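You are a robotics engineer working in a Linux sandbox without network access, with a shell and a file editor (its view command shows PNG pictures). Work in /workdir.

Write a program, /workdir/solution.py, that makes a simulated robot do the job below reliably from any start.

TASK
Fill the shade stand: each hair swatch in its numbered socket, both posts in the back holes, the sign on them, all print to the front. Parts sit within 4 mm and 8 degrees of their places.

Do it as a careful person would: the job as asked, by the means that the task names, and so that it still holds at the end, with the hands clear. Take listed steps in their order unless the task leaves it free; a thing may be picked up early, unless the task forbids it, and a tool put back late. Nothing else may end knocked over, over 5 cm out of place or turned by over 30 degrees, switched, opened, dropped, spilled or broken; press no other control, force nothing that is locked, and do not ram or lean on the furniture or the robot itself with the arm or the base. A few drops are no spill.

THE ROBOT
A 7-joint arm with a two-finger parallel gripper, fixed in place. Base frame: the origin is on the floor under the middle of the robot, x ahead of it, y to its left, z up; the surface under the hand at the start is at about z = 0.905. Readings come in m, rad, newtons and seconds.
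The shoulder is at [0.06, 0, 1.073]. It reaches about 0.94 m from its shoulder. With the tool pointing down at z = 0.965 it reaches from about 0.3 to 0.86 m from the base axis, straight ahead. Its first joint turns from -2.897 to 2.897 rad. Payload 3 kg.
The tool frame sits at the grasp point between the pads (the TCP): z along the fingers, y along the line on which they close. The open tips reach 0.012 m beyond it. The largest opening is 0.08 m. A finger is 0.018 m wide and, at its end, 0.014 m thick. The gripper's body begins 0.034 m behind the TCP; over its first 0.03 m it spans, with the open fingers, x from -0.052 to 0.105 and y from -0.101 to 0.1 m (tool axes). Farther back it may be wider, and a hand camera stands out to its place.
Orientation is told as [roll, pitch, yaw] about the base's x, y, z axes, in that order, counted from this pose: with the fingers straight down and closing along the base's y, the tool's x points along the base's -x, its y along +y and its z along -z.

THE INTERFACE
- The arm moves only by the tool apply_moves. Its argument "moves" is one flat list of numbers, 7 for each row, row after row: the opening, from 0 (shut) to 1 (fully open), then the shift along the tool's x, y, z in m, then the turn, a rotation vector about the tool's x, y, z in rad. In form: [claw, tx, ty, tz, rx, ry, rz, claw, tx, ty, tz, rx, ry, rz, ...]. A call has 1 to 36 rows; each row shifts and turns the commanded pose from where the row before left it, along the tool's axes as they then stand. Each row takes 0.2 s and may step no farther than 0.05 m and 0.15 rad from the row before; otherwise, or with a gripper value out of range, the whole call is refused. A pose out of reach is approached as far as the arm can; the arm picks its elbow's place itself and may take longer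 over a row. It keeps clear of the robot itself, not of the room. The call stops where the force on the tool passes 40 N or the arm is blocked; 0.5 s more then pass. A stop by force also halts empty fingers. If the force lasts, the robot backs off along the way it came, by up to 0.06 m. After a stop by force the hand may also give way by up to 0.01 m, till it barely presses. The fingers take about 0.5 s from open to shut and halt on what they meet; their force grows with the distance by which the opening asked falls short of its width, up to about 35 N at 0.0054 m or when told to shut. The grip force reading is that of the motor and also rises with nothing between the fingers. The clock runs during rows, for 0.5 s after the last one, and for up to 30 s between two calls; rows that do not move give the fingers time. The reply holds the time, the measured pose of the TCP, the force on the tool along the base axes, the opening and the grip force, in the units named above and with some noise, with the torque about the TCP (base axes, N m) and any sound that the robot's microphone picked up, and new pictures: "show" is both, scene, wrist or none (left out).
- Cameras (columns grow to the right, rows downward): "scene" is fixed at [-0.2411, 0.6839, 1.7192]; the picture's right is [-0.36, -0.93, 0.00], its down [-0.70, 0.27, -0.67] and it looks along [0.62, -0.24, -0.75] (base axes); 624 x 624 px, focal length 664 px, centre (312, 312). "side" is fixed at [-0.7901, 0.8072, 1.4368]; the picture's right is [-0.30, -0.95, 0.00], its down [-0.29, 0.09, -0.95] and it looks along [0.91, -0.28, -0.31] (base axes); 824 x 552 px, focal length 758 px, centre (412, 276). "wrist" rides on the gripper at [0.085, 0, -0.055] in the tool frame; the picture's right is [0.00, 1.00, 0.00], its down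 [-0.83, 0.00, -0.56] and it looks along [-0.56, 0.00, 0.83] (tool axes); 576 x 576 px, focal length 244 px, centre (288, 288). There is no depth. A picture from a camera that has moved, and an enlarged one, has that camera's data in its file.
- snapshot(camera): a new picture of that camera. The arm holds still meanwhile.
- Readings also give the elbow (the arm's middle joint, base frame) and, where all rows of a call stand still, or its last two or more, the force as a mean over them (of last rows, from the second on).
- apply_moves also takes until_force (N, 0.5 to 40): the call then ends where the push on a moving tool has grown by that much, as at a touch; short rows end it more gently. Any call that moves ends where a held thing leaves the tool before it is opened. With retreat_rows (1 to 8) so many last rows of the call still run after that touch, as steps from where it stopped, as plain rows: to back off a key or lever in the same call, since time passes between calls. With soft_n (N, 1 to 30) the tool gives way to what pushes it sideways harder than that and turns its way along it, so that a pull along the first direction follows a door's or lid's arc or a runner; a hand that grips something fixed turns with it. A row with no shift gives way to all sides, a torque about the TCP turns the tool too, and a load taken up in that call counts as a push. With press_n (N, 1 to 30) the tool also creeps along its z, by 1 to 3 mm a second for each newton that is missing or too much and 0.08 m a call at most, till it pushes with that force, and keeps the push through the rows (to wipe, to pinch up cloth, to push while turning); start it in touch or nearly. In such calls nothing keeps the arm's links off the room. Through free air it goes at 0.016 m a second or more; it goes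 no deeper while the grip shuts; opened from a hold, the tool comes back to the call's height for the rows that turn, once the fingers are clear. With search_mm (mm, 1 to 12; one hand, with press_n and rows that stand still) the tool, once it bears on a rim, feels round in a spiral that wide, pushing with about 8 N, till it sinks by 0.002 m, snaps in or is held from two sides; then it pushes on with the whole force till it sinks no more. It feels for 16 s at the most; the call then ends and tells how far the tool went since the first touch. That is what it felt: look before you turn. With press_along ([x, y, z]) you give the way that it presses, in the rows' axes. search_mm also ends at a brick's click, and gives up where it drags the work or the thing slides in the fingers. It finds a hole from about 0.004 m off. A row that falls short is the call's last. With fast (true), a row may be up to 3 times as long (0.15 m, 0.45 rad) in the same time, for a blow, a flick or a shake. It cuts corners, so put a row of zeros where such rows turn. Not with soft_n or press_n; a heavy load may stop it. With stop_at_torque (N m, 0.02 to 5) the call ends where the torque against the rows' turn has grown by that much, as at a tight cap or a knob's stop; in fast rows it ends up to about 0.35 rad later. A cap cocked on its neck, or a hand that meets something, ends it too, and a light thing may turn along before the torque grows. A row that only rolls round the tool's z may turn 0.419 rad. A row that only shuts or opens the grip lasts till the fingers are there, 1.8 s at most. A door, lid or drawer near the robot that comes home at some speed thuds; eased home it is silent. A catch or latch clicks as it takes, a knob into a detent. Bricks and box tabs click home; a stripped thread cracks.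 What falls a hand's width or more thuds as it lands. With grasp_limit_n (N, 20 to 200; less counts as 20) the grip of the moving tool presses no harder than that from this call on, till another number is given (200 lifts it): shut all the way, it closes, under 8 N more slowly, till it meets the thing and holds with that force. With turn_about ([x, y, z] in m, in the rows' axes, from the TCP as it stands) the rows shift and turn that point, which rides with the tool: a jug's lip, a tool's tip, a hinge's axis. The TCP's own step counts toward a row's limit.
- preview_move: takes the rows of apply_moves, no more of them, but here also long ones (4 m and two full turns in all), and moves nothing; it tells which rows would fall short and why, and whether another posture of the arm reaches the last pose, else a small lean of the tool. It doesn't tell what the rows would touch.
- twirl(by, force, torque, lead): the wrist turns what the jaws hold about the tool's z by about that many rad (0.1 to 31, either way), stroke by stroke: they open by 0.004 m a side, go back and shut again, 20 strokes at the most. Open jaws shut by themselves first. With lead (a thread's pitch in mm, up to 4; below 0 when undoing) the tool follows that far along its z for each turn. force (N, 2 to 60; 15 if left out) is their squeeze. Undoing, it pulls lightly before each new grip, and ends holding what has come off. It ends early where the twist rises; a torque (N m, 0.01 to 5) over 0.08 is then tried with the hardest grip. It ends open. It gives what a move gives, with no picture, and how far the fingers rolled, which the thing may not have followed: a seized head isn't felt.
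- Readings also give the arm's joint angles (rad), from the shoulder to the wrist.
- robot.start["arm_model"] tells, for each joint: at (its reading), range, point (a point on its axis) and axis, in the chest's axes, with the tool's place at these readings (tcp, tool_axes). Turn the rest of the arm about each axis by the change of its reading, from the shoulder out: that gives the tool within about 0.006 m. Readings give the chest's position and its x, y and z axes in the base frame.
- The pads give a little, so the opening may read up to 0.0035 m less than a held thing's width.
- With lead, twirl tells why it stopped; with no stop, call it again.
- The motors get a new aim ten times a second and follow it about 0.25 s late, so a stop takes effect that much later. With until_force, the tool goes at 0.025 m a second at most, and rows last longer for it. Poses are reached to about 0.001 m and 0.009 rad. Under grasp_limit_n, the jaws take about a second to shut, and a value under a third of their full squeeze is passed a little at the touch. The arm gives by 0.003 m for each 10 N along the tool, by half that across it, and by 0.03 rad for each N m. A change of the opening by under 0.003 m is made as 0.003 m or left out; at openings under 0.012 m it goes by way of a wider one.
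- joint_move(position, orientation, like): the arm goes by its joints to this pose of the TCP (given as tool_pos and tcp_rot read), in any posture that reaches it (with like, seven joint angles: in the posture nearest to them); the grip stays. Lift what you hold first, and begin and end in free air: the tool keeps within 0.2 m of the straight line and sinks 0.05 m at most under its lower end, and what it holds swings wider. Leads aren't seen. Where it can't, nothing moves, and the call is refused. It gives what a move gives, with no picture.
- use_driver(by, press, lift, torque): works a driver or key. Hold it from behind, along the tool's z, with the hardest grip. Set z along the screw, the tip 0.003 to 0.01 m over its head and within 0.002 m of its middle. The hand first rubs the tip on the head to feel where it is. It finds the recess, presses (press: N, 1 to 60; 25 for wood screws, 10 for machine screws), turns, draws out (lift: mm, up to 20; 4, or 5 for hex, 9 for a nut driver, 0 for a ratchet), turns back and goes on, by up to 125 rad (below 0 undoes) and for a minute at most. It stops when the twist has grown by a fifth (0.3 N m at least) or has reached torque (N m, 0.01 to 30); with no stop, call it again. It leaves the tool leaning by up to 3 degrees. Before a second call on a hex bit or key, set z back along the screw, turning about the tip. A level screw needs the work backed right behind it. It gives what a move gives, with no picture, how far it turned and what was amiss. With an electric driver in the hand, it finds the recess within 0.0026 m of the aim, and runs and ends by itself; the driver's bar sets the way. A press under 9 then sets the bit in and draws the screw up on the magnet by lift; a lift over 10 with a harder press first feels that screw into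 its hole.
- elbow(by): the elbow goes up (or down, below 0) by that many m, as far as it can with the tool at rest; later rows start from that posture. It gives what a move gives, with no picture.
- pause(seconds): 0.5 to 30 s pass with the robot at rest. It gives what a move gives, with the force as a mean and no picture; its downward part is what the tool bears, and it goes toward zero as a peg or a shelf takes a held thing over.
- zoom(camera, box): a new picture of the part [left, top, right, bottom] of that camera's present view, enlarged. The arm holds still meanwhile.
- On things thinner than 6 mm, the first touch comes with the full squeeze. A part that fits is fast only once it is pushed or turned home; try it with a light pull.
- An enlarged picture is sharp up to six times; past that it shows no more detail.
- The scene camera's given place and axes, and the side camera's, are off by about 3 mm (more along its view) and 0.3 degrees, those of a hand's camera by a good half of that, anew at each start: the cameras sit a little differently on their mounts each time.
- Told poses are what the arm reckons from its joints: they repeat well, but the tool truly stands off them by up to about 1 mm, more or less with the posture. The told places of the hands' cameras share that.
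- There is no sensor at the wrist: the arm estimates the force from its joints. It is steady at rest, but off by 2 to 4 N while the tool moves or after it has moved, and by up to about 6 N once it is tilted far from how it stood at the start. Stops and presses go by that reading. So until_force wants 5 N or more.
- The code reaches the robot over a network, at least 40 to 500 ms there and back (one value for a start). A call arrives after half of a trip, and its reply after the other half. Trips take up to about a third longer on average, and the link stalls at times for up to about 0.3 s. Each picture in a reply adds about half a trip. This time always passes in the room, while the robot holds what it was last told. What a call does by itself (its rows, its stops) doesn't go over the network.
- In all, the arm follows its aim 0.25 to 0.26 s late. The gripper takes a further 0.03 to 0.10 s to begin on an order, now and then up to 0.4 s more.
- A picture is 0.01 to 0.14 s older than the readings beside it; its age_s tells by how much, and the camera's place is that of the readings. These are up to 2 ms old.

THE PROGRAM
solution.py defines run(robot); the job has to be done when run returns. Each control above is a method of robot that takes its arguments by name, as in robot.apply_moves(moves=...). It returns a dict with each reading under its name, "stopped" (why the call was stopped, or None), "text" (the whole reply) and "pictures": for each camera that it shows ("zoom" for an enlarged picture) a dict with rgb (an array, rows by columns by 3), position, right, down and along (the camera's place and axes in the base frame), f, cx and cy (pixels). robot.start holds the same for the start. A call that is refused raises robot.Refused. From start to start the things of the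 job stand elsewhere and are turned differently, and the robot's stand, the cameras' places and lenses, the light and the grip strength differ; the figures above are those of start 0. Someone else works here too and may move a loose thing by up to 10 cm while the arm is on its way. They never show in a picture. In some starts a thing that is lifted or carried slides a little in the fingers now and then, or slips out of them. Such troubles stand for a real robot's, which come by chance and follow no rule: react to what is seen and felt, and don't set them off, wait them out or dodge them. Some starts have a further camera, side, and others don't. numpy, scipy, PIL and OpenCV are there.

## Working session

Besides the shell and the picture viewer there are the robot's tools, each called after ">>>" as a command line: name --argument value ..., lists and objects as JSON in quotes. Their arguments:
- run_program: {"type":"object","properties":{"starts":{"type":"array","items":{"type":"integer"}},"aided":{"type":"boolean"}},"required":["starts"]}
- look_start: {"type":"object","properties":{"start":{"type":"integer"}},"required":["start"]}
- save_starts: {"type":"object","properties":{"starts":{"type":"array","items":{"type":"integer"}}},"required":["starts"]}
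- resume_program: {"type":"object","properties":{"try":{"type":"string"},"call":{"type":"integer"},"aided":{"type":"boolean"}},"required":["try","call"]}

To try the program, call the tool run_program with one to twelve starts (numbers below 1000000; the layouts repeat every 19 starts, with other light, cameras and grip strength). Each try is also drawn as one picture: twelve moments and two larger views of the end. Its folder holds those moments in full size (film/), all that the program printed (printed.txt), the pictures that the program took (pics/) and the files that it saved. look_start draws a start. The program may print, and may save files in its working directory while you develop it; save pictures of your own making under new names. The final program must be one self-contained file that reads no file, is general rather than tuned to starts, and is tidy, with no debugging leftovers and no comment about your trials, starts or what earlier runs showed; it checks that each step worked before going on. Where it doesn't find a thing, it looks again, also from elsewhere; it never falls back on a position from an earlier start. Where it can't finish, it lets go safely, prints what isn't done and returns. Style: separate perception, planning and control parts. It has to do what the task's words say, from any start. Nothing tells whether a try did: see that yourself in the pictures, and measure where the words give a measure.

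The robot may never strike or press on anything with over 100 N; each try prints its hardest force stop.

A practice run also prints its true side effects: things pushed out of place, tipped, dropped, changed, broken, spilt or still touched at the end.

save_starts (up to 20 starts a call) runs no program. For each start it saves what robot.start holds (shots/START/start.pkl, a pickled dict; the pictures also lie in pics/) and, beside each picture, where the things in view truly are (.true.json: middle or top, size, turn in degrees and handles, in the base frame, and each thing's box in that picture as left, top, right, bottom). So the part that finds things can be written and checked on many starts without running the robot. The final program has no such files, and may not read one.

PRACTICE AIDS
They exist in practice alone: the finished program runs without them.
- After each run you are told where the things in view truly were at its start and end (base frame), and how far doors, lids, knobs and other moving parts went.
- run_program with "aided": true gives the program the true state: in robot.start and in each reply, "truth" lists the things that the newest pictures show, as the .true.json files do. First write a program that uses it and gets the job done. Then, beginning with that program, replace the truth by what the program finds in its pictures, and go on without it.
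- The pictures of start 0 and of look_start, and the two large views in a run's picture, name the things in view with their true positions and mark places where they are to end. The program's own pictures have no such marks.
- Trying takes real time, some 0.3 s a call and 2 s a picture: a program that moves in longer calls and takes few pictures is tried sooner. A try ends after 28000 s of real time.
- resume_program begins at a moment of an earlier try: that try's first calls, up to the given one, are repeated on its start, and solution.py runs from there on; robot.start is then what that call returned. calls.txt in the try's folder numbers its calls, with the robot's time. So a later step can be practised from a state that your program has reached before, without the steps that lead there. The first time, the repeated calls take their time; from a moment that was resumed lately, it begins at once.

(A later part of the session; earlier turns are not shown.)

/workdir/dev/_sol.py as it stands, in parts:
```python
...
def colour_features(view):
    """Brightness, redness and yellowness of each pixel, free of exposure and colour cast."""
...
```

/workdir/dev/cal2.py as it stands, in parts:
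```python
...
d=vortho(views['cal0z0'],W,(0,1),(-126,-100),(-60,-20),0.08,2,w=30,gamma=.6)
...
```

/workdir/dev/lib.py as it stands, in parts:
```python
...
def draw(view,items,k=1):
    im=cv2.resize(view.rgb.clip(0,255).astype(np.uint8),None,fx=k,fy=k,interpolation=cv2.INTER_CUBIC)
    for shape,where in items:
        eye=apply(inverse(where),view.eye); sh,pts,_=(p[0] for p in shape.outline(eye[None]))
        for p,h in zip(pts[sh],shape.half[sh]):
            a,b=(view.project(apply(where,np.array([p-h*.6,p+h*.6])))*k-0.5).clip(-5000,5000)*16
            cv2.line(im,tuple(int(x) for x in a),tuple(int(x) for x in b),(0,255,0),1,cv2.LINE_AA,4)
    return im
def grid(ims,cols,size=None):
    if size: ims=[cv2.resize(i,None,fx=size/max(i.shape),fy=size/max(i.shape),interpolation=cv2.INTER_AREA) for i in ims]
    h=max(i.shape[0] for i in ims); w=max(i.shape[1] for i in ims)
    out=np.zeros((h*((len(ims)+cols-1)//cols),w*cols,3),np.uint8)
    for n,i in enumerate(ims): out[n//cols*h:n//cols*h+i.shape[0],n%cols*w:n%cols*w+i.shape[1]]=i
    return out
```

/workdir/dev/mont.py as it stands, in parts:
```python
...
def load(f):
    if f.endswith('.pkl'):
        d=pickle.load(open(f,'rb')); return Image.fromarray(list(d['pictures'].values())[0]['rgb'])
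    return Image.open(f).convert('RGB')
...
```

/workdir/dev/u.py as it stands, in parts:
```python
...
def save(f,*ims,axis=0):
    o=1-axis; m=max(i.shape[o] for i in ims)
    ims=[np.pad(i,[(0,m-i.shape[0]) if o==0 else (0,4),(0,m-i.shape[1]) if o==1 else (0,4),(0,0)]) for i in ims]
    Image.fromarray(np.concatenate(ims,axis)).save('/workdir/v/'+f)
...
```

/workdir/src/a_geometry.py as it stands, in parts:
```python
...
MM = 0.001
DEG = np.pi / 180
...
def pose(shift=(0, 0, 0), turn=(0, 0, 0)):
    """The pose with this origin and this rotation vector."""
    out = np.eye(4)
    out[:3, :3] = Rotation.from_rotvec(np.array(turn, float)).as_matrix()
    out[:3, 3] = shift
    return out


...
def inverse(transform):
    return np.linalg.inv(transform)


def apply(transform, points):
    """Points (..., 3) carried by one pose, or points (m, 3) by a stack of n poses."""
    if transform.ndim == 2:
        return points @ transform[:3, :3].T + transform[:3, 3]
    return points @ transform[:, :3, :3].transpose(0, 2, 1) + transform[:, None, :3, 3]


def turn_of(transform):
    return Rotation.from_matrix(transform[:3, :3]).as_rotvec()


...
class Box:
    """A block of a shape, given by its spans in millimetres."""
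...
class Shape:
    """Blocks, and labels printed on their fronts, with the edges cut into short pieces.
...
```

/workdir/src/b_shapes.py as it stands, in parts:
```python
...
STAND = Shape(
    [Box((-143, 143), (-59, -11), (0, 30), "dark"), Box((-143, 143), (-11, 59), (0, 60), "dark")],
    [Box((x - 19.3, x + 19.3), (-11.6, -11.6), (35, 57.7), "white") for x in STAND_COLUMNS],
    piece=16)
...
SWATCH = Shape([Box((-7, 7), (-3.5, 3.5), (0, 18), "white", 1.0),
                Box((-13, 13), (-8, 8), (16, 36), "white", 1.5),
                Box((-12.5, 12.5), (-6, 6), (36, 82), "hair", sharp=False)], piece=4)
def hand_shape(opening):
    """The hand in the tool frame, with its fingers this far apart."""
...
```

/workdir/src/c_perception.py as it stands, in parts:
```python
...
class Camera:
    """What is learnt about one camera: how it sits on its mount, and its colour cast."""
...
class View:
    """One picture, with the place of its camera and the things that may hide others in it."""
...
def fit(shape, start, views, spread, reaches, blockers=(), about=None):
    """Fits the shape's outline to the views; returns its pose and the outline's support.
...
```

```bash
cd /workdir; cat src/c_perception.py src/d_search.py
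```

```text
# ======================================================================================
# Perception
# ======================================================================================

EDGE_CONTRAST = {"dark": (-1 / 3, -1 / 3, -1 / 3), "white": (0, 0.3, 0.7), "wood": (1, 0, -1)}


class Camera:
    """What is learnt about one camera: how it sits on its mount, and its colour cast."""

    def __init__(self):
        self.offset = np.eye(4)
        self.white = None


class View:
    """One picture, with the place of its camera and the things that may hide others in it."""

    def __init__(self, picture, camera, hand=None):
        self.rgb = np.asarray(picture["rgb"], np.float32)
        self.f, self.middle = picture["f"], np.array([picture["cx"], picture["cy"]])
        self.size = np.array(self.rgb.shape[1::-1])
        axes = np.column_stack([picture[key] for key in ("right", "down", "along")])
        self.told = frame(*Rotation.from_matrix(axes).as_matrix().T, picture["position"])
        self.camera, self.hand = camera, hand
        self.maps = {}

    @property
    def pose(self):
        return self.told @ self.camera.offset

    @property
    def eye(self):
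        return self.pose[:3, 3]

    def from_elsewhere(self, told):
        other = copy.copy(self)
        other.told = told
        return other

    def project(self, points):
        where = self.pose
        local = (points - where[:3, 3]) @ where[:3, :3]
        return self.middle + self.f * local[..., :2] / np.maximum(local[..., 2:], 1e-3)

    def contains(self, pixels, margin=0.0):
        return ((pixels > margin) & (pixels < self.size - margin)).all(-1)

    def hidden(self, points, blockers=()):
        """Which points lie behind the hand or behind one of the placed shapes."""
        out = np.zeros(points.shape[:-1], bool)
        for shape, where in ([self.hand] if self.hand else []) + list(blockers):
            back = inverse(where)
            starts, eye = apply(back, points), apply(back, self.eye)
            for box in shape.boxes:
                if box.distance(eye) > 4 * MM:
                    out |= box.crossed(starts, eye, 0.5 * MM)
        return out


def sample(image, pixels):
    """The image's values at these pixel places (..., 2)."""
    flat = pixels.reshape(-1, 2).astype(np.float32) - 0.5
    flat = np.concatenate([flat, np.zeros((-len(flat) % 1000, 2), np.float32)]).reshape(-1, 1000, 2)
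    values = cv2.remap(image, flat, None, cv2.INTER_LINEAR, borderMode=cv2.BORDER_REPLICATE)
    count = pixels.size // 2
    return values.reshape(-1, *image.shape[2:])[:count].reshape(pixels.shape[:-1] + image.shape[2:])


class Edges:
    """The pieces of a shape's outline that a view should show, and where it does show them."""

    def __init__(self, view, shape, where, reach, blockers=()):
        self.view = view
        eye = apply(inverse(where), view.eye)
        shown, points, outward = (part[0] for part in shape.outline(eye[None]))
        shown = shown & shape.sharp
        for end in (-1, 0, 1):
            beside = points + end * shape.half + outward * 1.0 * MM
            beyond = beside + unit(beside - eye) * 0.3
            for box in shape.boxes:
                shown &= ~box.crossed(beside + unit(eye - beside) * 0.5 * MM, eye, -0.2 * MM)
                shown &= ~box.crossed(beside, beyond, -0.2 * MM) | (shape.tone != box.tone)
            world = apply(where, beside)
            shown &= view.contains(view.project(world), 3) & ~view.hidden(world, blockers)
        self.points = points[shown]
        self.expected = int(shown.sum())
        self.pixels, self.normals = np.zeros((2, self.expected, 2))
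        self.scale, self.weights = np.ones(self.expected), np.zeros(self.expected)
        if self.expected:
            self.measure(where, shape.half[shown], outward[shown], shape.tone[shown], reach)

    def measure(self, where, half, outward, tones, reach):
        view = self.view
        world = apply(where, self.points)
        centre = view.project(world)
        along = view.project(apply(where, self.points + half)) - centre
        normals = unit(along[:, ::-1] * (1, -1))
        out = view.project(apply(where, self.points + outward * MM)) - centre
        normals *= np.sign((normals * out).sum(-1, keepdims=True))
        self.scale = view.f / ((world - view.eye) @ view.pose[:3, 2])
        limit = np.maximum(reach * self.scale, 1.5)
        steps = np.arange(-np.ceil(limit.max()) - 5, np.ceil(limit.max()) + 5.1, 0.5)
        spread = np.linspace(-1, 1, 13)
        pixels = (centre[:, None, None] + steps[:, None, None] * normals[:, None, None]
                  + spread[:, None] * along[:, None, None])
        profile = sample(view.rgb, pixels).mean(2)
        blur = 2 * np.clip(np.median(limit) / 8, 0.9, 2.0)
        fall = -gaussian_filter1d(profile, blur, axis=1, order=1) * blur * 2.5
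        strength = np.linalg.norm(fall, axis=-1) / np.sqrt(3)
        for tone, mix in EDGE_CONTRAST.items():
            strength[tones == tone] = fall[tones == tone] @ mix
        peak = (strength >= np.roll(strength, 1, 1)) & (strength > np.roll(strength, -1, 1))
        nearness = np.clip(1 - 0.6 * (steps / limit[:, None]) ** 2, 0, 1)
        merit = np.sqrt(np.maximum(strength, 0)) * nearness * peak * (np.abs(steps) <= limit[:, None])
        best = np.clip(merit.argmax(1), 1, len(steps) - 2)
        rows = np.arange(len(best))
        before, top, after = (strength[rows, best + k] for k in (-1, 0, 1))
        offset = steps[best] + 0.25 * (after - before) / np.maximum(2 * top - before - after, 1e-6)
        self.weights = np.clip((top - 5) / 25, 0, 1) * (merit[rows, best] > 0)
        self.weights *= np.clip(np.linalg.norm(along, axis=1) / 6, 0.3, 1)
        self.pixels = centre + np.where(self.weights > 0, offset, 0)[:, None] * normals
        self.normals = normals

    def misfit(self, where):
        """How far each piece lies from its edge in the picture, in metres at the thing."""
        error = self.view.project(apply(where, self.points)) - self.pixels
        return (error * self.normals).sum(-1) / self.scale

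    def residuals(self, where, reach):
        """Misfits in units of their noise, levelled off for pieces that found a wrong edge."""
        noise = np.hypot(0.35 / self.scale, 0.1 * MM)
        knee = np.maximum(1.5 * noise, reach / 4)
        ratio = self.misfit(where) / knee
        return np.sign(ratio) * np.sqrt(self.weights * np.log1p(ratio ** 2)) * knee / noise

    def matched(self, where):
        near = np.abs(self.misfit(where)) < np.hypot(0.8 / self.scale, 0.35 * MM)
        return int((near & (self.weights > 0.1)).sum())


def support(edge_sets, where):
    """The share of the expected outline that the pictures show."""
    expected = sum(edges.expected for edges in edge_sets)
    return sum(edges.matched(where) for edges in edge_sets) / max(expected, 8)


def fit(shape, start, views, spread, reaches, blockers=(), about=None):
    """Fits the shape's outline to the views; returns its pose and the outline's support.

    `spread` tells how far the pose may differ from `start` (mm and degrees, in the frame
    `about`), `reaches` how far from the outline each round looks for edges (mm).
    """
    about = start @ pose(shape.centre) if about is None else about
    spread = np.array(spread) * np.repeat([MM, DEG], 3)
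    free, local = spread > 0, inverse(about) @ start

    def place(values):
        step = np.zeros(6)
        step[free] = values * spread[free]
        return about @ pose(step[:3], step[3:]) @ local

    def residuals(values):
        where = place(values)
        return np.concatenate([edges.residuals(where, reach) for edges in edge_sets] + [values])

    values = np.zeros(free.sum())
    for reach in np.array(reaches) * MM:
        edge_sets = [Edges(view, shape, place(values), reach, blockers) for view in views]
        values = least_squares(residuals, values, max_nfev=15).x
    edge_sets = [Edges(view, shape, place(values), 1.5 * MM, blockers) for view in views]
    return place(values), support(edge_sets, place(values))


def calibrate(camera, views, stand, blockers, reaches, stand_known=False):
    """Finds how the camera sits on its mount, together with the stand's pose, from its outline."""
    spread = np.array([4, 4, 6, 6, 6, 6, 20, 20, 1, 50]) * MM
    spread[6:] *= not stand_known

    def place(values):
        step = values * spread
        camera.offset = pose(step[:3], step[3:6])
        return stand @ pose(step[6:9], step[9] * Z)

    def residuals(values):
        where = place(values)
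        return np.concatenate([0.5 * edges.residuals(where, reach) for edges in edge_sets] + [values])

    values = np.zeros(10)
    for reach in np.array(reaches) * MM:
        where = place(values)
        edge_sets = [Edges(view, STAND, where, reach, blockers) for view in views]
        values = least_squares(residuals, values, max_nfev=20).x
    where = place(values)
    return where, support(edge_sets, where)


def colour_features(view):
    """Brightness, redness and yellowness of each pixel, free of exposure and colour cast."""
    if "features" not in view.maps:
        smooth = cv2.GaussianBlur(view.rgb, (0, 0), 1.0)
        grey = smooth.mean(-1)
        if view.camera.white is None:
            low, high = np.percentile(grey, (55, 95))
            pale = (grey > low) & (grey < high) & (smooth.min(-1) > 0.65 * smooth.max(-1))
            view.camera.white = np.median(smooth[pale] / grey[pale, None], 0)
        red, green, blue = np.moveaxis(smooth / view.camera.white, -1, 0)
        total = red + green + blue + 15
        view.maps["features"] = (grey / np.percentile(grey, 75), (red - green) / total,
                                 ((red + green) / 2 - blue) / total)
    return view.maps["features"]


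def ramp(values, zero, one):
    return np.clip((values - zero) / (one - zero), 0, 1)


def tone_map(view, tone):
    """How much each pixel looks like that material, from 0 to 1."""
    if tone not in view.maps:
        bright, red, yellow = colour_features(view)
        if tone == "dark":
            out = ramp(bright, 0.55, 0.35) * ramp(np.hypot(red, yellow), 0.12, 0.07)
        elif tone == "wood":
            out = (ramp(yellow, 0.04, 0.075) * ramp(yellow, 0.21, 0.16) * ramp(bright, 0.15, 0.3)
                   * ramp(np.abs(red - 0.47 * yellow), 0.04, 0.02))
        elif tone == "white":
            out = ramp(bright, 0.3, 0.6)
        view.maps[tone] = out.astype(np.float32)
    return view.maps[tone]


class Silhouette:
    """Scores many poses of a shape at once: its material inside the outline, and not outside."""

    def __init__(self, shape, views, pitch, halo):
        self.shape, self.views, self.halo = shape, views, halo
        self.inside = []
        for box in shape.boxes:
            counts = np.maximum(np.round(2 * box.half / pitch), 1)
            ticks = [(np.arange(n) + 0.5) / n * 2 - 1 for n in counts]
            ticks[2] = [1.0] if shape.labels else ticks[2]
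            points = box.centre + np.stack(np.meshgrid(*ticks), -1).reshape(-1, 3) * box.half
            self.inside.append((box.tone, points))

    def fill(self, candidates, view):
        total = sum(self.read(view, tone, apply(candidates, points)).sum(1) for tone, points in self.inside)
        total /= sum(len(points) for _, points in self.inside)
        if self.shape.labels:
            labels = apply(candidates, np.array([label.centre for label in self.shape.labels]))
            facing = (unit(labels[:, 0] - view.eye) * candidates[:, :3, 1]).sum(-1) > 0.1
            total *= 1 + 0.5 * facing * self.read(view, "white", labels).mean(1)
        return total

    def spill(self, candidates, view):
        eyes = np.einsum("nji,nj->ni", candidates[:, :3, :3], view.eye - candidates[:, :3, 3])
        shown, points, outward = self.shape.outline(eyes)
        shown &= ~self.shape.printed
        world = apply(candidates, points + outward * self.halo)
        values = np.zeros(shown.shape)
        for tone in {box.tone for box in self.shape.boxes}:
            pieces = self.shape.tone == tone
            values[:, pieces] = self.read(view, tone, world[:, pieces])
        return (values * shown).sum(1) / np.maximum(shown.sum(1), 1)

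    @staticmethod
    def read(view, tone, points):
        pixels = view.project(points)
        return sample(tone_map(view, tone), pixels) * view.contains(pixels)

    def score(self, candidates, quick=False):
        out = np.zeros(len(candidates))
        for start in range(0, len(candidates), 4000):
            part = slice(start, start + 4000)
            for view in self.views:
                out[part] += self.fill(candidates[part], view)
                if not quick:
                    out[part] -= self.spill(candidates[part], view)
        return out / len(self.views)


def distinct(shape, candidates, scores, count, apart):
    """The best candidates whose corners lie apart from those of all better ones."""
    corners = apply(candidates, shape.corners[::3])
    scores, chosen = scores.copy(), []
    while len(chosen) < count and np.isfinite(scores.max()):
        chosen.append(scores.argmax())
        scores[np.linalg.norm(corners - corners[chosen[-1]], axis=-1).max(1) < apart] = -np.inf
    return chosen


def climb(score, shape, seeds, shift, turn, rounds=7, brood=40):
    """Improves each seed by ever smaller random steps, with these spreads along the base axes."""
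    random = np.random.default_rng(0)
    seeds, rows = seeds.copy(), np.arange(len(seeds))
    for size in 0.72 ** np.arange(rounds):
        steps = random.normal(size=(brood, 6)) * np.r_[shift, turn] * size
        steps[0] = 0
        centres = apply(seeds, shape.centre[None])
        tries = np.repeat(seeds[:, None], brood, 1)
        tries[..., :3, 3] -= centres
        tries = poses(steps[:, :3], steps[:, 3:]) @ tries
        tries[..., :3, 3] += centres
        scores = score(tries.reshape(-1, 4, 4)).reshape(len(seeds), brood)
        seeds, best = tries[rows, scores.argmax(1)], scores.max(1)
    return seeds, best


def find_standing(shape, views, centre, span, count):
    """Likely poses of a shape that stands on the counter within `span` of `centre`, best first."""
    ticks = np.arange(-span, span, 10 * MM)
    spots = np.stack(np.meshgrid(centre[0] + ticks, centre[1] + ticks, [TABLE_Z]), -1).reshape(-1, 3)
    tone = shape.boxes[0].tone
    seen = sum(Silhouette.read(view, tone, spots + Z * shape.centre[2]) for view in views)
    spots = spots[seen > 0.25 * len(views)]
    if not len(spots):
        return []
    yaws = np.arange(0, 2 * np.pi, 7.5 * DEG)
    candidates = poses(np.repeat(spots, len(yaws), 0), np.tile(yaws, len(spots))[:, None] * Z)
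    rough = Silhouette(shape, views, 45 * MM, 12 * MM)
    candidates = candidates[np.argsort(-rough.score(candidates, quick=True))[:12000]]
    seeds = candidates[distinct(shape, candidates, rough.score(candidates), 12 * count, 25 * MM)]
    fine = Silhouette(shape, views, 20 * MM, 5 * MM)
    seeds, scores = climb(fine.score, shape, seeds, (8 * MM, 8 * MM, 0), (0, 0, 4 * DEG))
    return [(scores[i], seeds[i]) for i in distinct(shape, seeds, scores, count, 25 * MM)]
```

```bash
cd /workdir; cat src/h_plan.py src/m_arm.py dev/exp1.py dev/hook.py dev/lib.py dev/u.py; nproc; free -g
```

```text
# ======================================================================================
# Planning
# ======================================================================================

TOOL_DOWN = pose(turn=np.pi * Y)


def upright_tool(position, yaw, pitch=0.0):
    """The tool pointing down with its camera on the side opposite to the heading `yaw`."""
    return pose(position, yaw * Z) @ TOOL_DOWN @ pose(turn=pitch * Y)


def subdivide(waypoints, shift, turn):
    """The path through the waypoints in steps no longer than these."""
    route = [waypoints[0]]
    for start, end in itertools.pairwise(waypoints):
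        distance, angle = gap(start, end)
        count = max(1, int(np.ceil(max(distance / shift, angle / turn))))
        whole = turn_of(inverse(start) @ end)
        for share in np.arange(1, count + 1) / count:
            route.append(moved(start @ pose(turn=share * whole), share * (end - start)[:3, 3]))
    return route


# ======================================================================================
# Control
# ======================================================================================

FULL_OPENING = 0.08


class Arm:
    """Moves the tool to poses in the base frame and keeps the latest readings."""

    def __init__(self, robot):
        self.robot, self.reading = robot, robot.start
        self.aim = self.tool
        self.opening = min(self.width, FULL_OPENING)

    @property
    def tool(self):
        turn = Rotation.from_euler("xyz", self.reading["tcp_rot"]).as_rotvec()
        return pose(self.reading["tool_pos"], turn) @ TOOL_DOWN

    @property
    def width(self):
        return self.reading["width"]

    def follow(self, waypoints, step=40 * MM, **guard):
        """Goes through the waypoints; returns why it was stopped, or None."""
        route = subdivide([self.aim] + list(waypoints), step, 0.13)
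        for first in range(0, len(route) - 1, 36):
            part = route[first:first + 37]
            stopped = self.send([inverse(a) @ b for a, b in itertools.pairwise(part)], **guard)
            self.aim = self.tool if stopped else part[-1]
            if stopped:
                return stopped
        return None

    def send(self, steps, **guard):
        rows = [[self.opening / FULL_OPENING, *step[:3, 3], *turn_of(step)] for step in steps]
        self.reading = self.robot.apply_moves(moves=np.ravel(rows).tolist(), **guard)
        return self.reading["stopped"]

    def set_opening(self, opening):
        self.opening = opening
        self.send([np.eye(4)] * 2)


class Eyes:
    """Takes pictures and turns them into views."""

    def __init__(self, robot, arm):
        self.robot, self.arm = robot, arm
        self.cameras = {name: Camera() for name in robot.start["pictures"]}
        self.first = {name: View(picture, self.cameras[name])
                      for name, picture in robot.start["pictures"].items()}
        self.mount = inverse(arm.tool) @ self.first["wrist"].told
        for view in self.first.values():
            colour_features(view)

    def look(self, name="wrist", at=None, margin=12):
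        """A new view; with points `at`, one that is enlarged to just show them."""
        whole = self.first[name]
        if at is None:
            picture = self.robot.snapshot(camera=name)["pictures"][name]
        else:
            if name == "wrist":
                whole = whole.from_elsewhere(self.arm.tool @ self.mount)
            picture = self.robot.zoom(camera=name, box=zoom_box(whole, at, margin))["pictures"]["zoom"]
        view = View(picture, self.cameras[name])
        tool = view.told @ inverse(self.mount) if name == "wrist" else self.arm.tool
        view.hand = (hand_shape(self.arm.width), tool)
        return view


def zoom_box(view, points, margin):
    pixels = np.clip(view.project(points), 0, view.size)
    low, high = pixels.min(0) - margin, pixels.max(0) + margin
    size = view.size * np.clip(((high - low) / view.size).max(), 1 / 6, 1)
    corner = np.clip((low + high - size) / 2, 0, view.size - size)
    return [int(round(value)) for value in (*corner, *(corner + size))]


def run(robot):
    arm=Arm(robot); eyes=Eyes(robot,arm); keep={}
    def shot(tag,*a,**k):
        v=eyes.look(*a,**k); keep[tag]=(v.rgb.astype(np.uint8),v.f,v.middle,v.told,v.hand[1],arm.width); return v
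    stand=find_standing(STAND,[eyes.first['scene'],eyes.first['wrist']],(0,0),0.9,3)[0][1]
    def tool(W,p,yaw,pitch=0): return upright_tool(apply(W,np.array(p)*MM),yaw_of(W)+yaw*DEG,pitch*DEG)
    arm.follow([tool(stand,(0,-20,330),90)]); top=shot('top')
    stand,s=fit(STAND,stand,[top],(15,15,0,0,0,3),(16,10,5,3)); print('stand',stand[:3,3],yaw_of(stand)/DEG,s)
    holders=find_standing(HOLDER,[top,eyes.first['scene']],stand[:3,3],0.55,6)
    print([(round(sc,2),W[:2,3].round(3),round(yaw_of(W)/DEG)) for sc,W in holders])
    signs=find_standing(SIGN,[top,eyes.first['scene']],stand[:3,3],0.35,6)
    print([(round(sc,2),W[:2,3].round(3),round(yaw_of(W)/DEG)) for sc,W in signs])
    vs=[]
    for i,(p,yaw,pitch) in enumerate((((0,-10,230),90,0),((0,0,230),90,25),((0,0,215),135,0),((0,0,220),225,0),((0,0,230),180,0),((-60,0,170),180,0),((60,0,170),180,0),((60,0,170),180,-20))):
        arm.follow([tool(stand,p,yaw,pitch)]); vs.append(shot(f'cal{i}',at=apply(stand,STAND.corners)))
    stand,s=calibrate(eyes.cameras['wrist'],vs,stand,[],(6,4,2,1,1)); off=eyes.cameras['wrist'].offset
    print('stand',stand[:3,3],yaw_of(stand)/DEG,s,off[:3,3],turn_of(off))
    keep['stand']=stand; keep['offset']=off; keep['truth']=robot.start['truth']; keep['mount']=eyes.mount
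    T={t['name']:t for t in robot.start['truth']}
    for n,du in (('green hair swatch',0.022),('black hair swatch',-0.022)):
        t=T[n]; W=pose(t['centre'][:2]+[0.905],(0,0,t['yaw']*DEG))@pose((du,0.044,0)); keep['H'+n[:5]]=W
        arm.follow([moved(arm.aim,Z*(1.15-arm.aim[2,3]))])
        for i,(p,yaw) in enumerate((((0,-45,190),90),((0,-95,160),90),((0,0,200),180))):
            arm.follow([tool(W,p,yaw)]); shot(f'{n[:5]}{i}',at=apply(W,HOLDER.corners))
    for n,u in (('black hair swatch',-115),('cream hair swatch',115)):
        t=T[n]; P=pose(t['centre'][:2]+[0.911],(0,0,t['yaw']*DEG))
        arm.opening=0.036
        arm.follow([tool(P,(0,0,240),180),tool(P,(0,0,125),180)]); shot(n[:5]+'hover'); shot(n[:5]+'hoverz',at=apply(P,SWATCH.corners))
        arm.follow([tool(P,(0,0,70),180)],8*MM,until_force=8); arm.set_opening(0); keep[n[:5]+'grip']=G=inverse(arm.tool)@P
        arm.follow([tool(P,(0,0,95),180)],6*MM); arm.follow([tool(P,(0,0,175),180)],20*MM)
        shot(n[:5]+'held',at=apply(arm.tool@G,SWATCH.corners[:16]),margin=25)
        if arm.follow([tool(stand,(u,-35,180),180),tool(stand,(u,-35,105),180)],20*MM): continue
        shot(n[:5]+'over',at=apply(arm.tool@G,SWATCH.corners[:16]),margin=25); print([t for t in _TRUTH if t['name']==n])
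        print(arm.follow([tool(stand,(u,-35,78),180)],5*MM,until_force=12),arm.tool[2,3])
        arm.set_opening(0.036); arm.follow([tool(stand,(u,-35,220),180)])
        Q=stand@pose(np.array((u,-35,14))*MM)
        for i,(p,yaw) in enumerate((((0,-25,125),90),((0,0,130),135),((10,0,125),180))):
            arm.follow([tool(Q,p,yaw)]); shot(f'{n[:5]}seat{i}',at=apply(Q,SWATCH.corners[:16]))
        arm.follow([tool(stand,(u,-35,250),180)])
    _pk.dump(keep,open('keep.pkl','wb'))


# ---- development recorder ----
import pickle as _pk, time as _tm
class _Rec:
    def __init__(s, robot):
        s._r = robot; s.start = robot.start; s.Refused = robot.Refused; s.log = []; s._add('start', {}, robot.start)
    def _add(s, name, kw, r):
        d = {k: v for k, v in r.items() if k != 'pictures'}
        d['pictures'] = {c: {k: v for k, v in p.items() if k != 'rgb'} for c, p in r.get('pictures', {}).items()}
        s.log.append((name, kw, d))
        if 'truth' in r: _TRUTH[:] = r['truth']
    def __getattr__(s, name):
        f = getattr(s._r, name)
        def g(**kw):
            r = f(**kw); s._add(name, kw, r); return r
        return g
_TRUTH = []
_run = run
def run(robot):
    rec = _Rec(robot); globals()['_REC'] = rec; t0 = _tm.process_time()
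    try:
        _run(rec)
    finally:
        _pk.dump(rec.log, open('log.pkl', 'wb')); print('cpu', round(_tm.process_time() - t0, 1))
import sys,pickle,glob,json,time
sys.path.insert(0,'/workdir/dev')
_src=''.join(open(f).read() for f in sorted(glob.glob('/workdir/src/[a-z]_*.py')))
open('/workdir/dev/_sol.py','w').write(_src)
from _sol import *
import _sol as S
from u import L,LP,save
from PIL import Image
np.set_printoptions(precision=3,suppress=True,linewidth=170)
def vortho(view,where,ax,ur,vr,res,grid=10,gamma=1.0,w=0):
    us=np.arange(ur[0],ur[1],res); vs=np.arange(vr[1],vr[0],-res)
    U,V=np.eye(3)[ax[0]],np.eye(3)[ax[1]]; W=np.eye(3)[3-ax[0]-ax[1]]
    P=(us[None,:,None]*U+vs[:,None,None]*V+w*W)*MM
    q=view.project(apply(where,P)).astype(np.float32)-0.5
    im=cv2.remap(view.rgb,q[...,0],q[...,1],cv2.INTER_CUBIC).clip(0,255)
    im=(255*(im/255.)**gamma).astype(np.uint8)
    if grid:
        for u in np.arange(np.ceil(ur[0]/grid)*grid,ur[1],grid):
            x=int(round((u-ur[0])/res)); im[::4,min(x,im.shape[1]-1)]=(0,255,255); cv2.putText(im,f'{u:.0f}',(x+2,12),0,0.35,(255,255,0))
        for v in np.arange(np.ceil(vr[0]/grid)*grid,vr[1],grid):
            y=int(round((vr[1]-v)/res)); im[min(y,im.shape[0]-1),::4]=(0,255,255); cv2.putText(im,f'{v:.0f}',(2,y-2),0,0.35,(255,255,0))
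    return im
def draw(view,items,k=1):
    im=cv2.resize(view.rgb.clip(0,255).astype(np.uint8),None,fx=k,fy=k,interpolation=cv2.INTER_CUBIC)
    for shape,where in items:
        eye=apply(inverse(where),view.eye); sh,pts,_=(p[0] for p in shape.outline(eye[None]))
        for p,h in zip(pts[sh],shape.half[sh]):
            a,b=(view.project(apply(where,np.array([p-h*.6,p+h*.6])))*k-0.5).clip(-5000,5000)*16
            cv2.line(im,tuple(int(x) for x in a),tuple(int(x) for x in b),(0,255,0),1,cv2.LINE_AA,4)
    return im
def grid(ims,cols,size=None):
    if size: ims=[cv2.resize(i,None,fx=size/max(i.shape),fy=size/max(i.shape),interpolation=cv2.INTER_AREA) for i in ims]
    h=max(i.shape[0] for i in ims); w=max(i.shape[1] for i in ims)
    out=np.zeros((h*((len(ims)+cols-1)//cols),w*cols,3),np.uint8)
    for n,i in enumerate(ims): out[n//cols*h:n//cols*h+i.shape[0],n%cols*w:n%cols*w+i.shape[1]]=i
    return out
import sys; sys.path.insert(0,'/workdir/dev')
from base import *
import cv2
def L(f):
    d=pickle.load(open(f,'rb')); return list(d['pictures'].values())[0]
def LP(png):
    d=json.load(open(png[:-4]+'.json')); d={k:(np.array(v) if isinstance(v,list) else v) for k,v in d.items()}
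    d['rgb']=np.array(Image.open(png).convert('RGB')); return d
def ortho(pic,O,U,V,ur,vr,res,grid=10,gamma=1.0):
    us=np.arange(ur[0],ur[1],res); vs=np.arange(vr[1],vr[0],-res)
    P=np.array(O)+us[None,:,None]*np.array(U)/1000+vs[:,None,None]*np.array(V)/1000
    q=proj(pic,P).astype(np.float32)-0.5
    im=cv2.remap(pic['rgb'],q[...,0],q[...,1],cv2.INTER_CUBIC)
    im=(255*(im/255.)**gamma).astype(np.uint8)
    if grid:
        for u in np.arange(np.ceil(ur[0]/grid)*grid,ur[1],grid):
            x=int(round((u-ur[0])/res)); im[::4,min(x,im.shape[1]-1)]=(0,255,255); cv2.putText(im,f'{u:.0f}',(x+2,12),0,0.35,(255,255,0))
        for v in np.arange(np.ceil(vr[0]/grid)*grid,vr[1],grid):
            y=int(round((vr[1]-v)/res)); im[min(y,im.shape[0]-1),::4]=(0,255,255); cv2.putText(im,f'{v:.0f}',(2,y-2),0,0.35,(255,255,0))
    return im
def save(f,*ims,axis=0):
    o=1-axis; m=max(i.shape[o] for i in ims)
    ims=[np.pad(i,[(0,m-i.shape[0]) if o==0 else (0,4),(0,m-i.shape[1]) if o==1 else (0,4),(0,0)]) for i in ims]
    Image.fromarray(np.concatenate(ims,axis)).save('/workdir/v/'+f)
def ray(pic,x,y):
    d=pic['along']+pic['right']*(x-pic['cx'])/pic['f']+pic['down']*(y-pic['cy'])/pic['f']; return d/np.linalg.norm(d)
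2
               total        used        free      shared  buff/cache   available
Mem:               3           0           3           0           0           3
Swap:              0           0           0
```

```bash
cd /workdir; cat >> dev/lib.py <<'EOF'
def load_keep(f):
    k=pickle.load(open(f,'rb')); cam=Camera(); cam.offset=k['offset']; V={}
    for tag,val in k.items():
        if isinstance(val,tuple) and len(val)==6:
            rgb,f_,mid,told,tool,width=val
            v=View(dict(rgb=rgb,f=f_,cx=mid[0],cy=mid[1],right=told[:3,0],down=told[:3,1],along=told[:3,2],position=told[:3,3]),cam,(hand_shape(width),tool)); V[tag]=v
    colour_features(V['top'])
    return k,V
def u8(v): return v.rgb.clip(0,255).astype(np.uint8)
EOF
cat > dev/k1.py <<'EOF'
from lib import *
for s in (1,6):
    k,V=load_keep(f'/workdir/runs/006_start{s}/keep.pkl'); print(list(V))
    save(f'k{s}a.png',grid([u8(V[t]) for t in ('top','green0','green1','green2','black0','black1')],3))
    save(f'k{s}b.png',grid([u8(V[t]) for t in ('creamhover','creamhoverz','creamheld','creamover','creamseat0','creamseat1')],3))
    save(f'k{s}c.png',grid([u8(V[t]) for t in ('blackhover','blackhoverz','blackheld','blackover','blackseat0','blackseat1')],3))
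EOF
cd dev; python k1.py
```

```text
['top', 'cal0', 'cal1', 'cal2', 'cal3', 'cal4', 'cal5', 'cal6', 'cal7', 'green0', 'green1', 'green2', 'black0', 'black1', 'black2', 'blackhover', 'blackhoverz', 'blackheld', 'blackover', 'blackseat0', 'blackseat1', 'blackseat2', 'creamhover', 'creamhoverz', 'creamheld', 'creamover', 'creamseat0', 'creamseat1', 'creamseat2']
['top', 'cal0', 'cal1', 'cal2', 'cal3', 'cal4', 'cal5', 'cal6', 'cal7', 'green0', 'green1', 'green2', 'black0', 'black1', 'black2', 'blackhover', 'blackhoverz', 'blackheld', 'blackover', 'blackseat0', 'blackseat1', 'blackseat2', 'creamhover', 'creamhoverz', 'creamheld', 'creamover', 'creamseat0', 'creamseat1', 'creamseat2']
```

View /workdir/v/k1a.png

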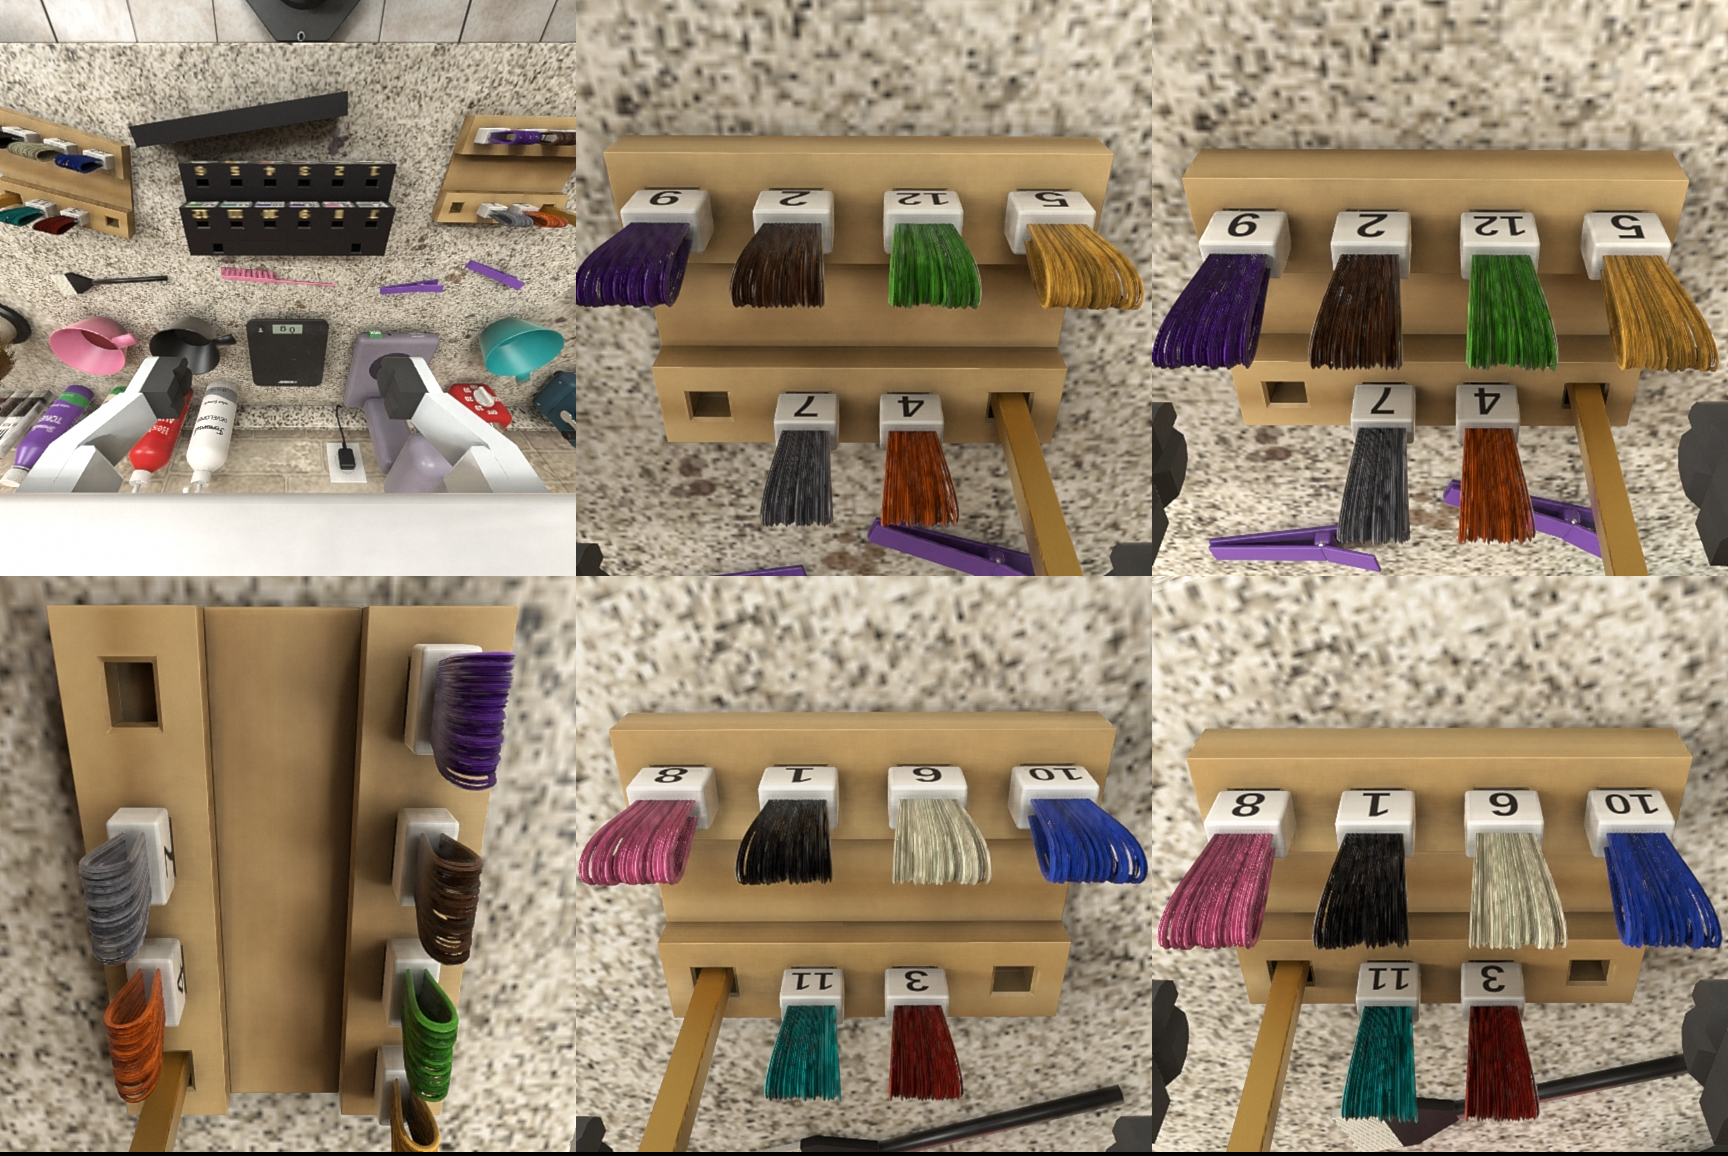

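View /workdir/v/k1b.png

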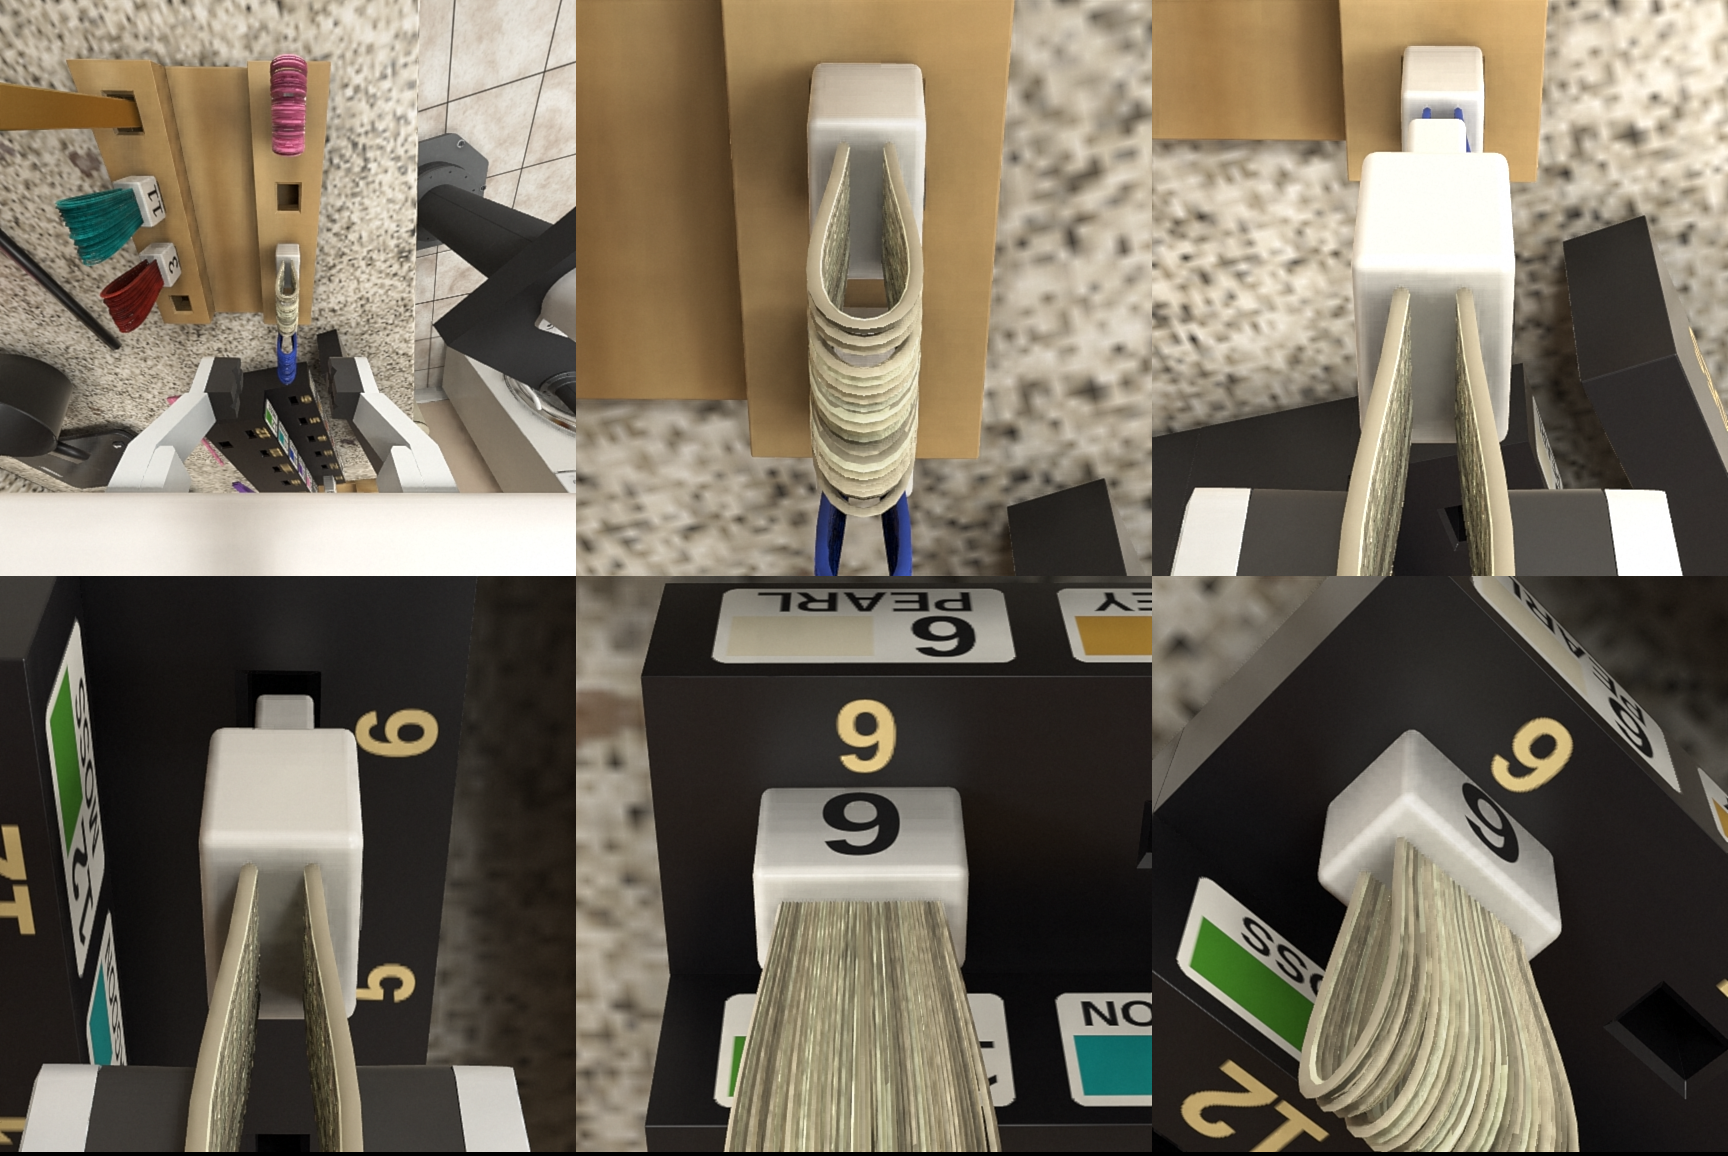

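```bash
cd /workdir/dev; cat cal2.py; cat > k2.py <<'EOF'
from lib import *
def mk(d): 
    return Shape([Box((-d['pw'],d['pw']),(-d['pd'],d['pd']),(0,18),'white',d['pr']),
                Box((-d['cw'],d['cw']),(-d['cd'],d['cd']),(d['z0'],d['z1']),'white',d['cr']),
                Box((-12.5,12.5),(-6,6),(36,82),'hair',sharp=False)],piece=4)
d0=dict(pw=7,pd=3.5,pr=1,cw=13,cd=8,z0=16,z1=36,cr=1.5)
ims=[]
for s in (1,6):
    k,V=load_keep(f'/workdir/runs/006_start{s}/keep.pkl'); st=k['stand']; print(st[:3,3])
    for n,u in (('black',-115),('cream',115)):
        Q=st@pose(np.array((u,-35,14))*MM)
        vs=[V[f'{n}seat{i}'] for i in range(3)]
        W,sup=fit(SWATCH,Q,vs,(2,2,2,2,2,3),(3,2,1,1),[(STAND,st)])
        D=inverse(Q)@W; print(s,n,'seat',D[:3,3]/MM,turn_of(D)/DEG,sup)
        v=V[n+'over']; tool=v.hand[1]; P=tool@k[n+'grip']
        W2,sup=fit(SWATCH,P,[v],(5,1,5,1,10,1),(5,3,2,1),about=tool)
        D=inverse(P)@W2; print('  held',D[:3,3]/MM,turn_of(D)/DEG,sup, 'in stand',apply(inverse(st),W2[:3,3])/MM)
        ims+=[draw(vs[0],[(SWATCH,W)]),draw(vs[2],[(SWATCH,W)]),draw(v,[(SWATCH,W2)])]
save('a.png',grid(ims[:6],3)); save('b.png',grid(ims[6:],3))
EOF
python k2.py; cat ../runs/006_start6/printed.txt | cut -c1-400
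```

```text
from lib import *
D='/workdir/runs/005_start1/'
cam=Camera()
views={f.split('/')[-1][:-4]:View(L(f),cam) for f in sorted(glob.glob(D+'cal*z?.pkl'))}
W0=pose((0.445,0.374,0.905),(0,0,-45*DEG))
cols=(np.arange(6)-2.5)*46
def build(p):
    r,hw,z0,z1,z2,z3,h1,h2,l1,l2=p
    return Shape([Box((-143, 143), (-59, r), (0, h1), "dark"), Box((-143, 143), (r, 59), (0, h2), "dark")],
      [Box((c-hw,c+hw),(y,y),zz,'white') for c in cols for y,zz in ((-59-l1,(z0,z1)),(r-l2,(z2,z3)))],piece=16)
p=np.array([-11.5,19.5,3,26.5,33,56.5,30,60,0.01,0.02]); x=np.array([0.79,-0.94,0.75,-0.1,2.3,-1.2,0.65,-0.54,-2.2,0.9])
def setx(x):
    cam.offset=pose(x[:3]*MM,x[3:6]*MM); return W0@pose(x[6:9]*MM,(0,0,x[9]*MM))
for reach in (3,2,1.5,1,0.7,0.7):
    W=setx(x); sh=build(p); E=[Edges(v,sh,W,reach*MM) for v in views.values()]
    J=np.stack([(build(p+1e-3*np.eye(len(p))[i]).middle-sh.middle)/1e-3 for i in range(len(p))],-1)
    P0=[e.points.copy() for e in E]; I=[np.linalg.norm(e.points[:,None]-sh.middle,axis=-1).argmin(1) for e in E]
    def f(y):
        W=setx(y[:10])
        for e,p0,i in zip(E,P0,I): e.points=p0+J[i]@y[10:]
        return np.concatenate([e.residuals(W,reach*MM) for e in E]+[y[10:]*0.05,[(p[7]+y[17]-60)*100]])
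    y=least_squares(f,np.r_[x,p*0]).x; f(y); x=y[:10]; p=p+y[10:]; W=setx(x)
    m=np.concatenate([e.misfit(W)[e.weights>0.5] for e in E])*1000
    print(reach,x,p,len(m),np.median(m).round(3),np.median(abs(m)).round(3))
pickle.dump((cam.offset,W),open('cal5.pkl','wb'))
c=vortho(views['cal0z0'],W,(0,1),(-126,-88),(2,60),0.08,2,w=60,gamma=.6)
c2=vortho(views['cal9z0'],W,(0,1),(-126,-88),(2,60),0.08,2,w=60,gamma=.6)
c3=vortho(views['cal5z0'],W,(0,1),(-126,-88),(2,60),0.08,2,w=60,gamma=.6)
d=vortho(views['cal0z0'],W,(0,1),(-126,-100),(-60,-20),0.08,2,w=30,gamma=.6)
save('a.png',c,c2,c3,d,axis=1)
[0.445 0.373 0.904]
1 black seat [0.116 0.281 1.393] [-0.223 -0.275 -0.018] 0.8113207547169812
  held [0.311 0.481 0.042] [ 0.946 -0.207 -0.063] 0.8260869565217391 in stand [-114.22   -34.544   34.328]
1 cream seat [ 0.321 -0.705  0.073] [-0.782 -0.205  0.542] 0.9607843137254902
  held [0.501 0.664 0.05 ] [-0.023 -0.372  0.277] 1.0 in stand [116.791 -36.093  34.62 ]
[0.409 0.339 0.904]
6 black seat [ 0.529 -0.215  0.168] [-0.487 -0.008 -0.017] 0.9
  held [-1.102 -0.366 -0.139] [0.074 0.063 0.194] 0.782608695652174 in stand [-115.022  -33.749   34.235]
6 cream seat [ 0.385 -0.224  0.345] [-0.567 -0.068  1.11 ] 0.9433962264150944
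  held [-0.387 -0.376  0.121] [-1.55  -0.135  0.183] 1.0 in stand [114.625 -34.594  35.427]
stand [0.40626163 0.33757638 0.905     ] -45.02033905509401 0.5609756097560976
[(np.float64(0.4), array([0.158, 0.493]), 144), (np.float64(0.4), array([0.158, 0.493]), -36), (np.float64(0.38), array([0.144, 0.475]), 142), (np.float64(0.38), array([0.144, 0.475]), -38), (np.float64(0.38), array([0.57 , 0.119]), -106), (np.float64(0.38), array([0.57 , 0.119]), 74)]
[(np.float64(0.83), array([0.347, 0.222]), -34), (np.float64(0.83), array([0.347, 0.222]), 146), (np.float64(0.72), array([0.37 , 0.206]), -34), (np.float64(0.72), array([0.37 , 0.206]), 146), (np.float64(0.69), array([0.319, 0.243]), -35), (np.float64(0.69), array([0.319, 0.243]), 145)]
stand [0.40905762 0.33876984 0.90381189] -44.900108240286244 0.8987603305785123 [-0.00204247  0.00052281 -0.00087276] [-0.00461715  0.00079698 -0.00188864]
[{'name': 'black hair swatch', 'centre': [0.303, 0.396, 0.979], 'size': [0.026, 0.016, 0.082], 'yaw': -45.0, 'tilt': 1, 'foot_top_z': [0.938, 1.02]}]
stopped in row 4: the force on the tool changed by as much as was asked; the commanded pose now lies on the row's line, as far along as the tool got 1.0036
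[{'name': 'cream hair swatch', 'centre': [0.466, 0.234, 0.98], 'size': [0.026, 0.016, 0.082], 'yaw': -44.0, 'tilt': 1, 'foot_top_z': [0.939, 1.021]}]
stopped in row 4: the force on the tool changed by as much as was asked; the commanded pose now lies on the row's line, as far along as the tool got 1.0016
cpu 7.5
```

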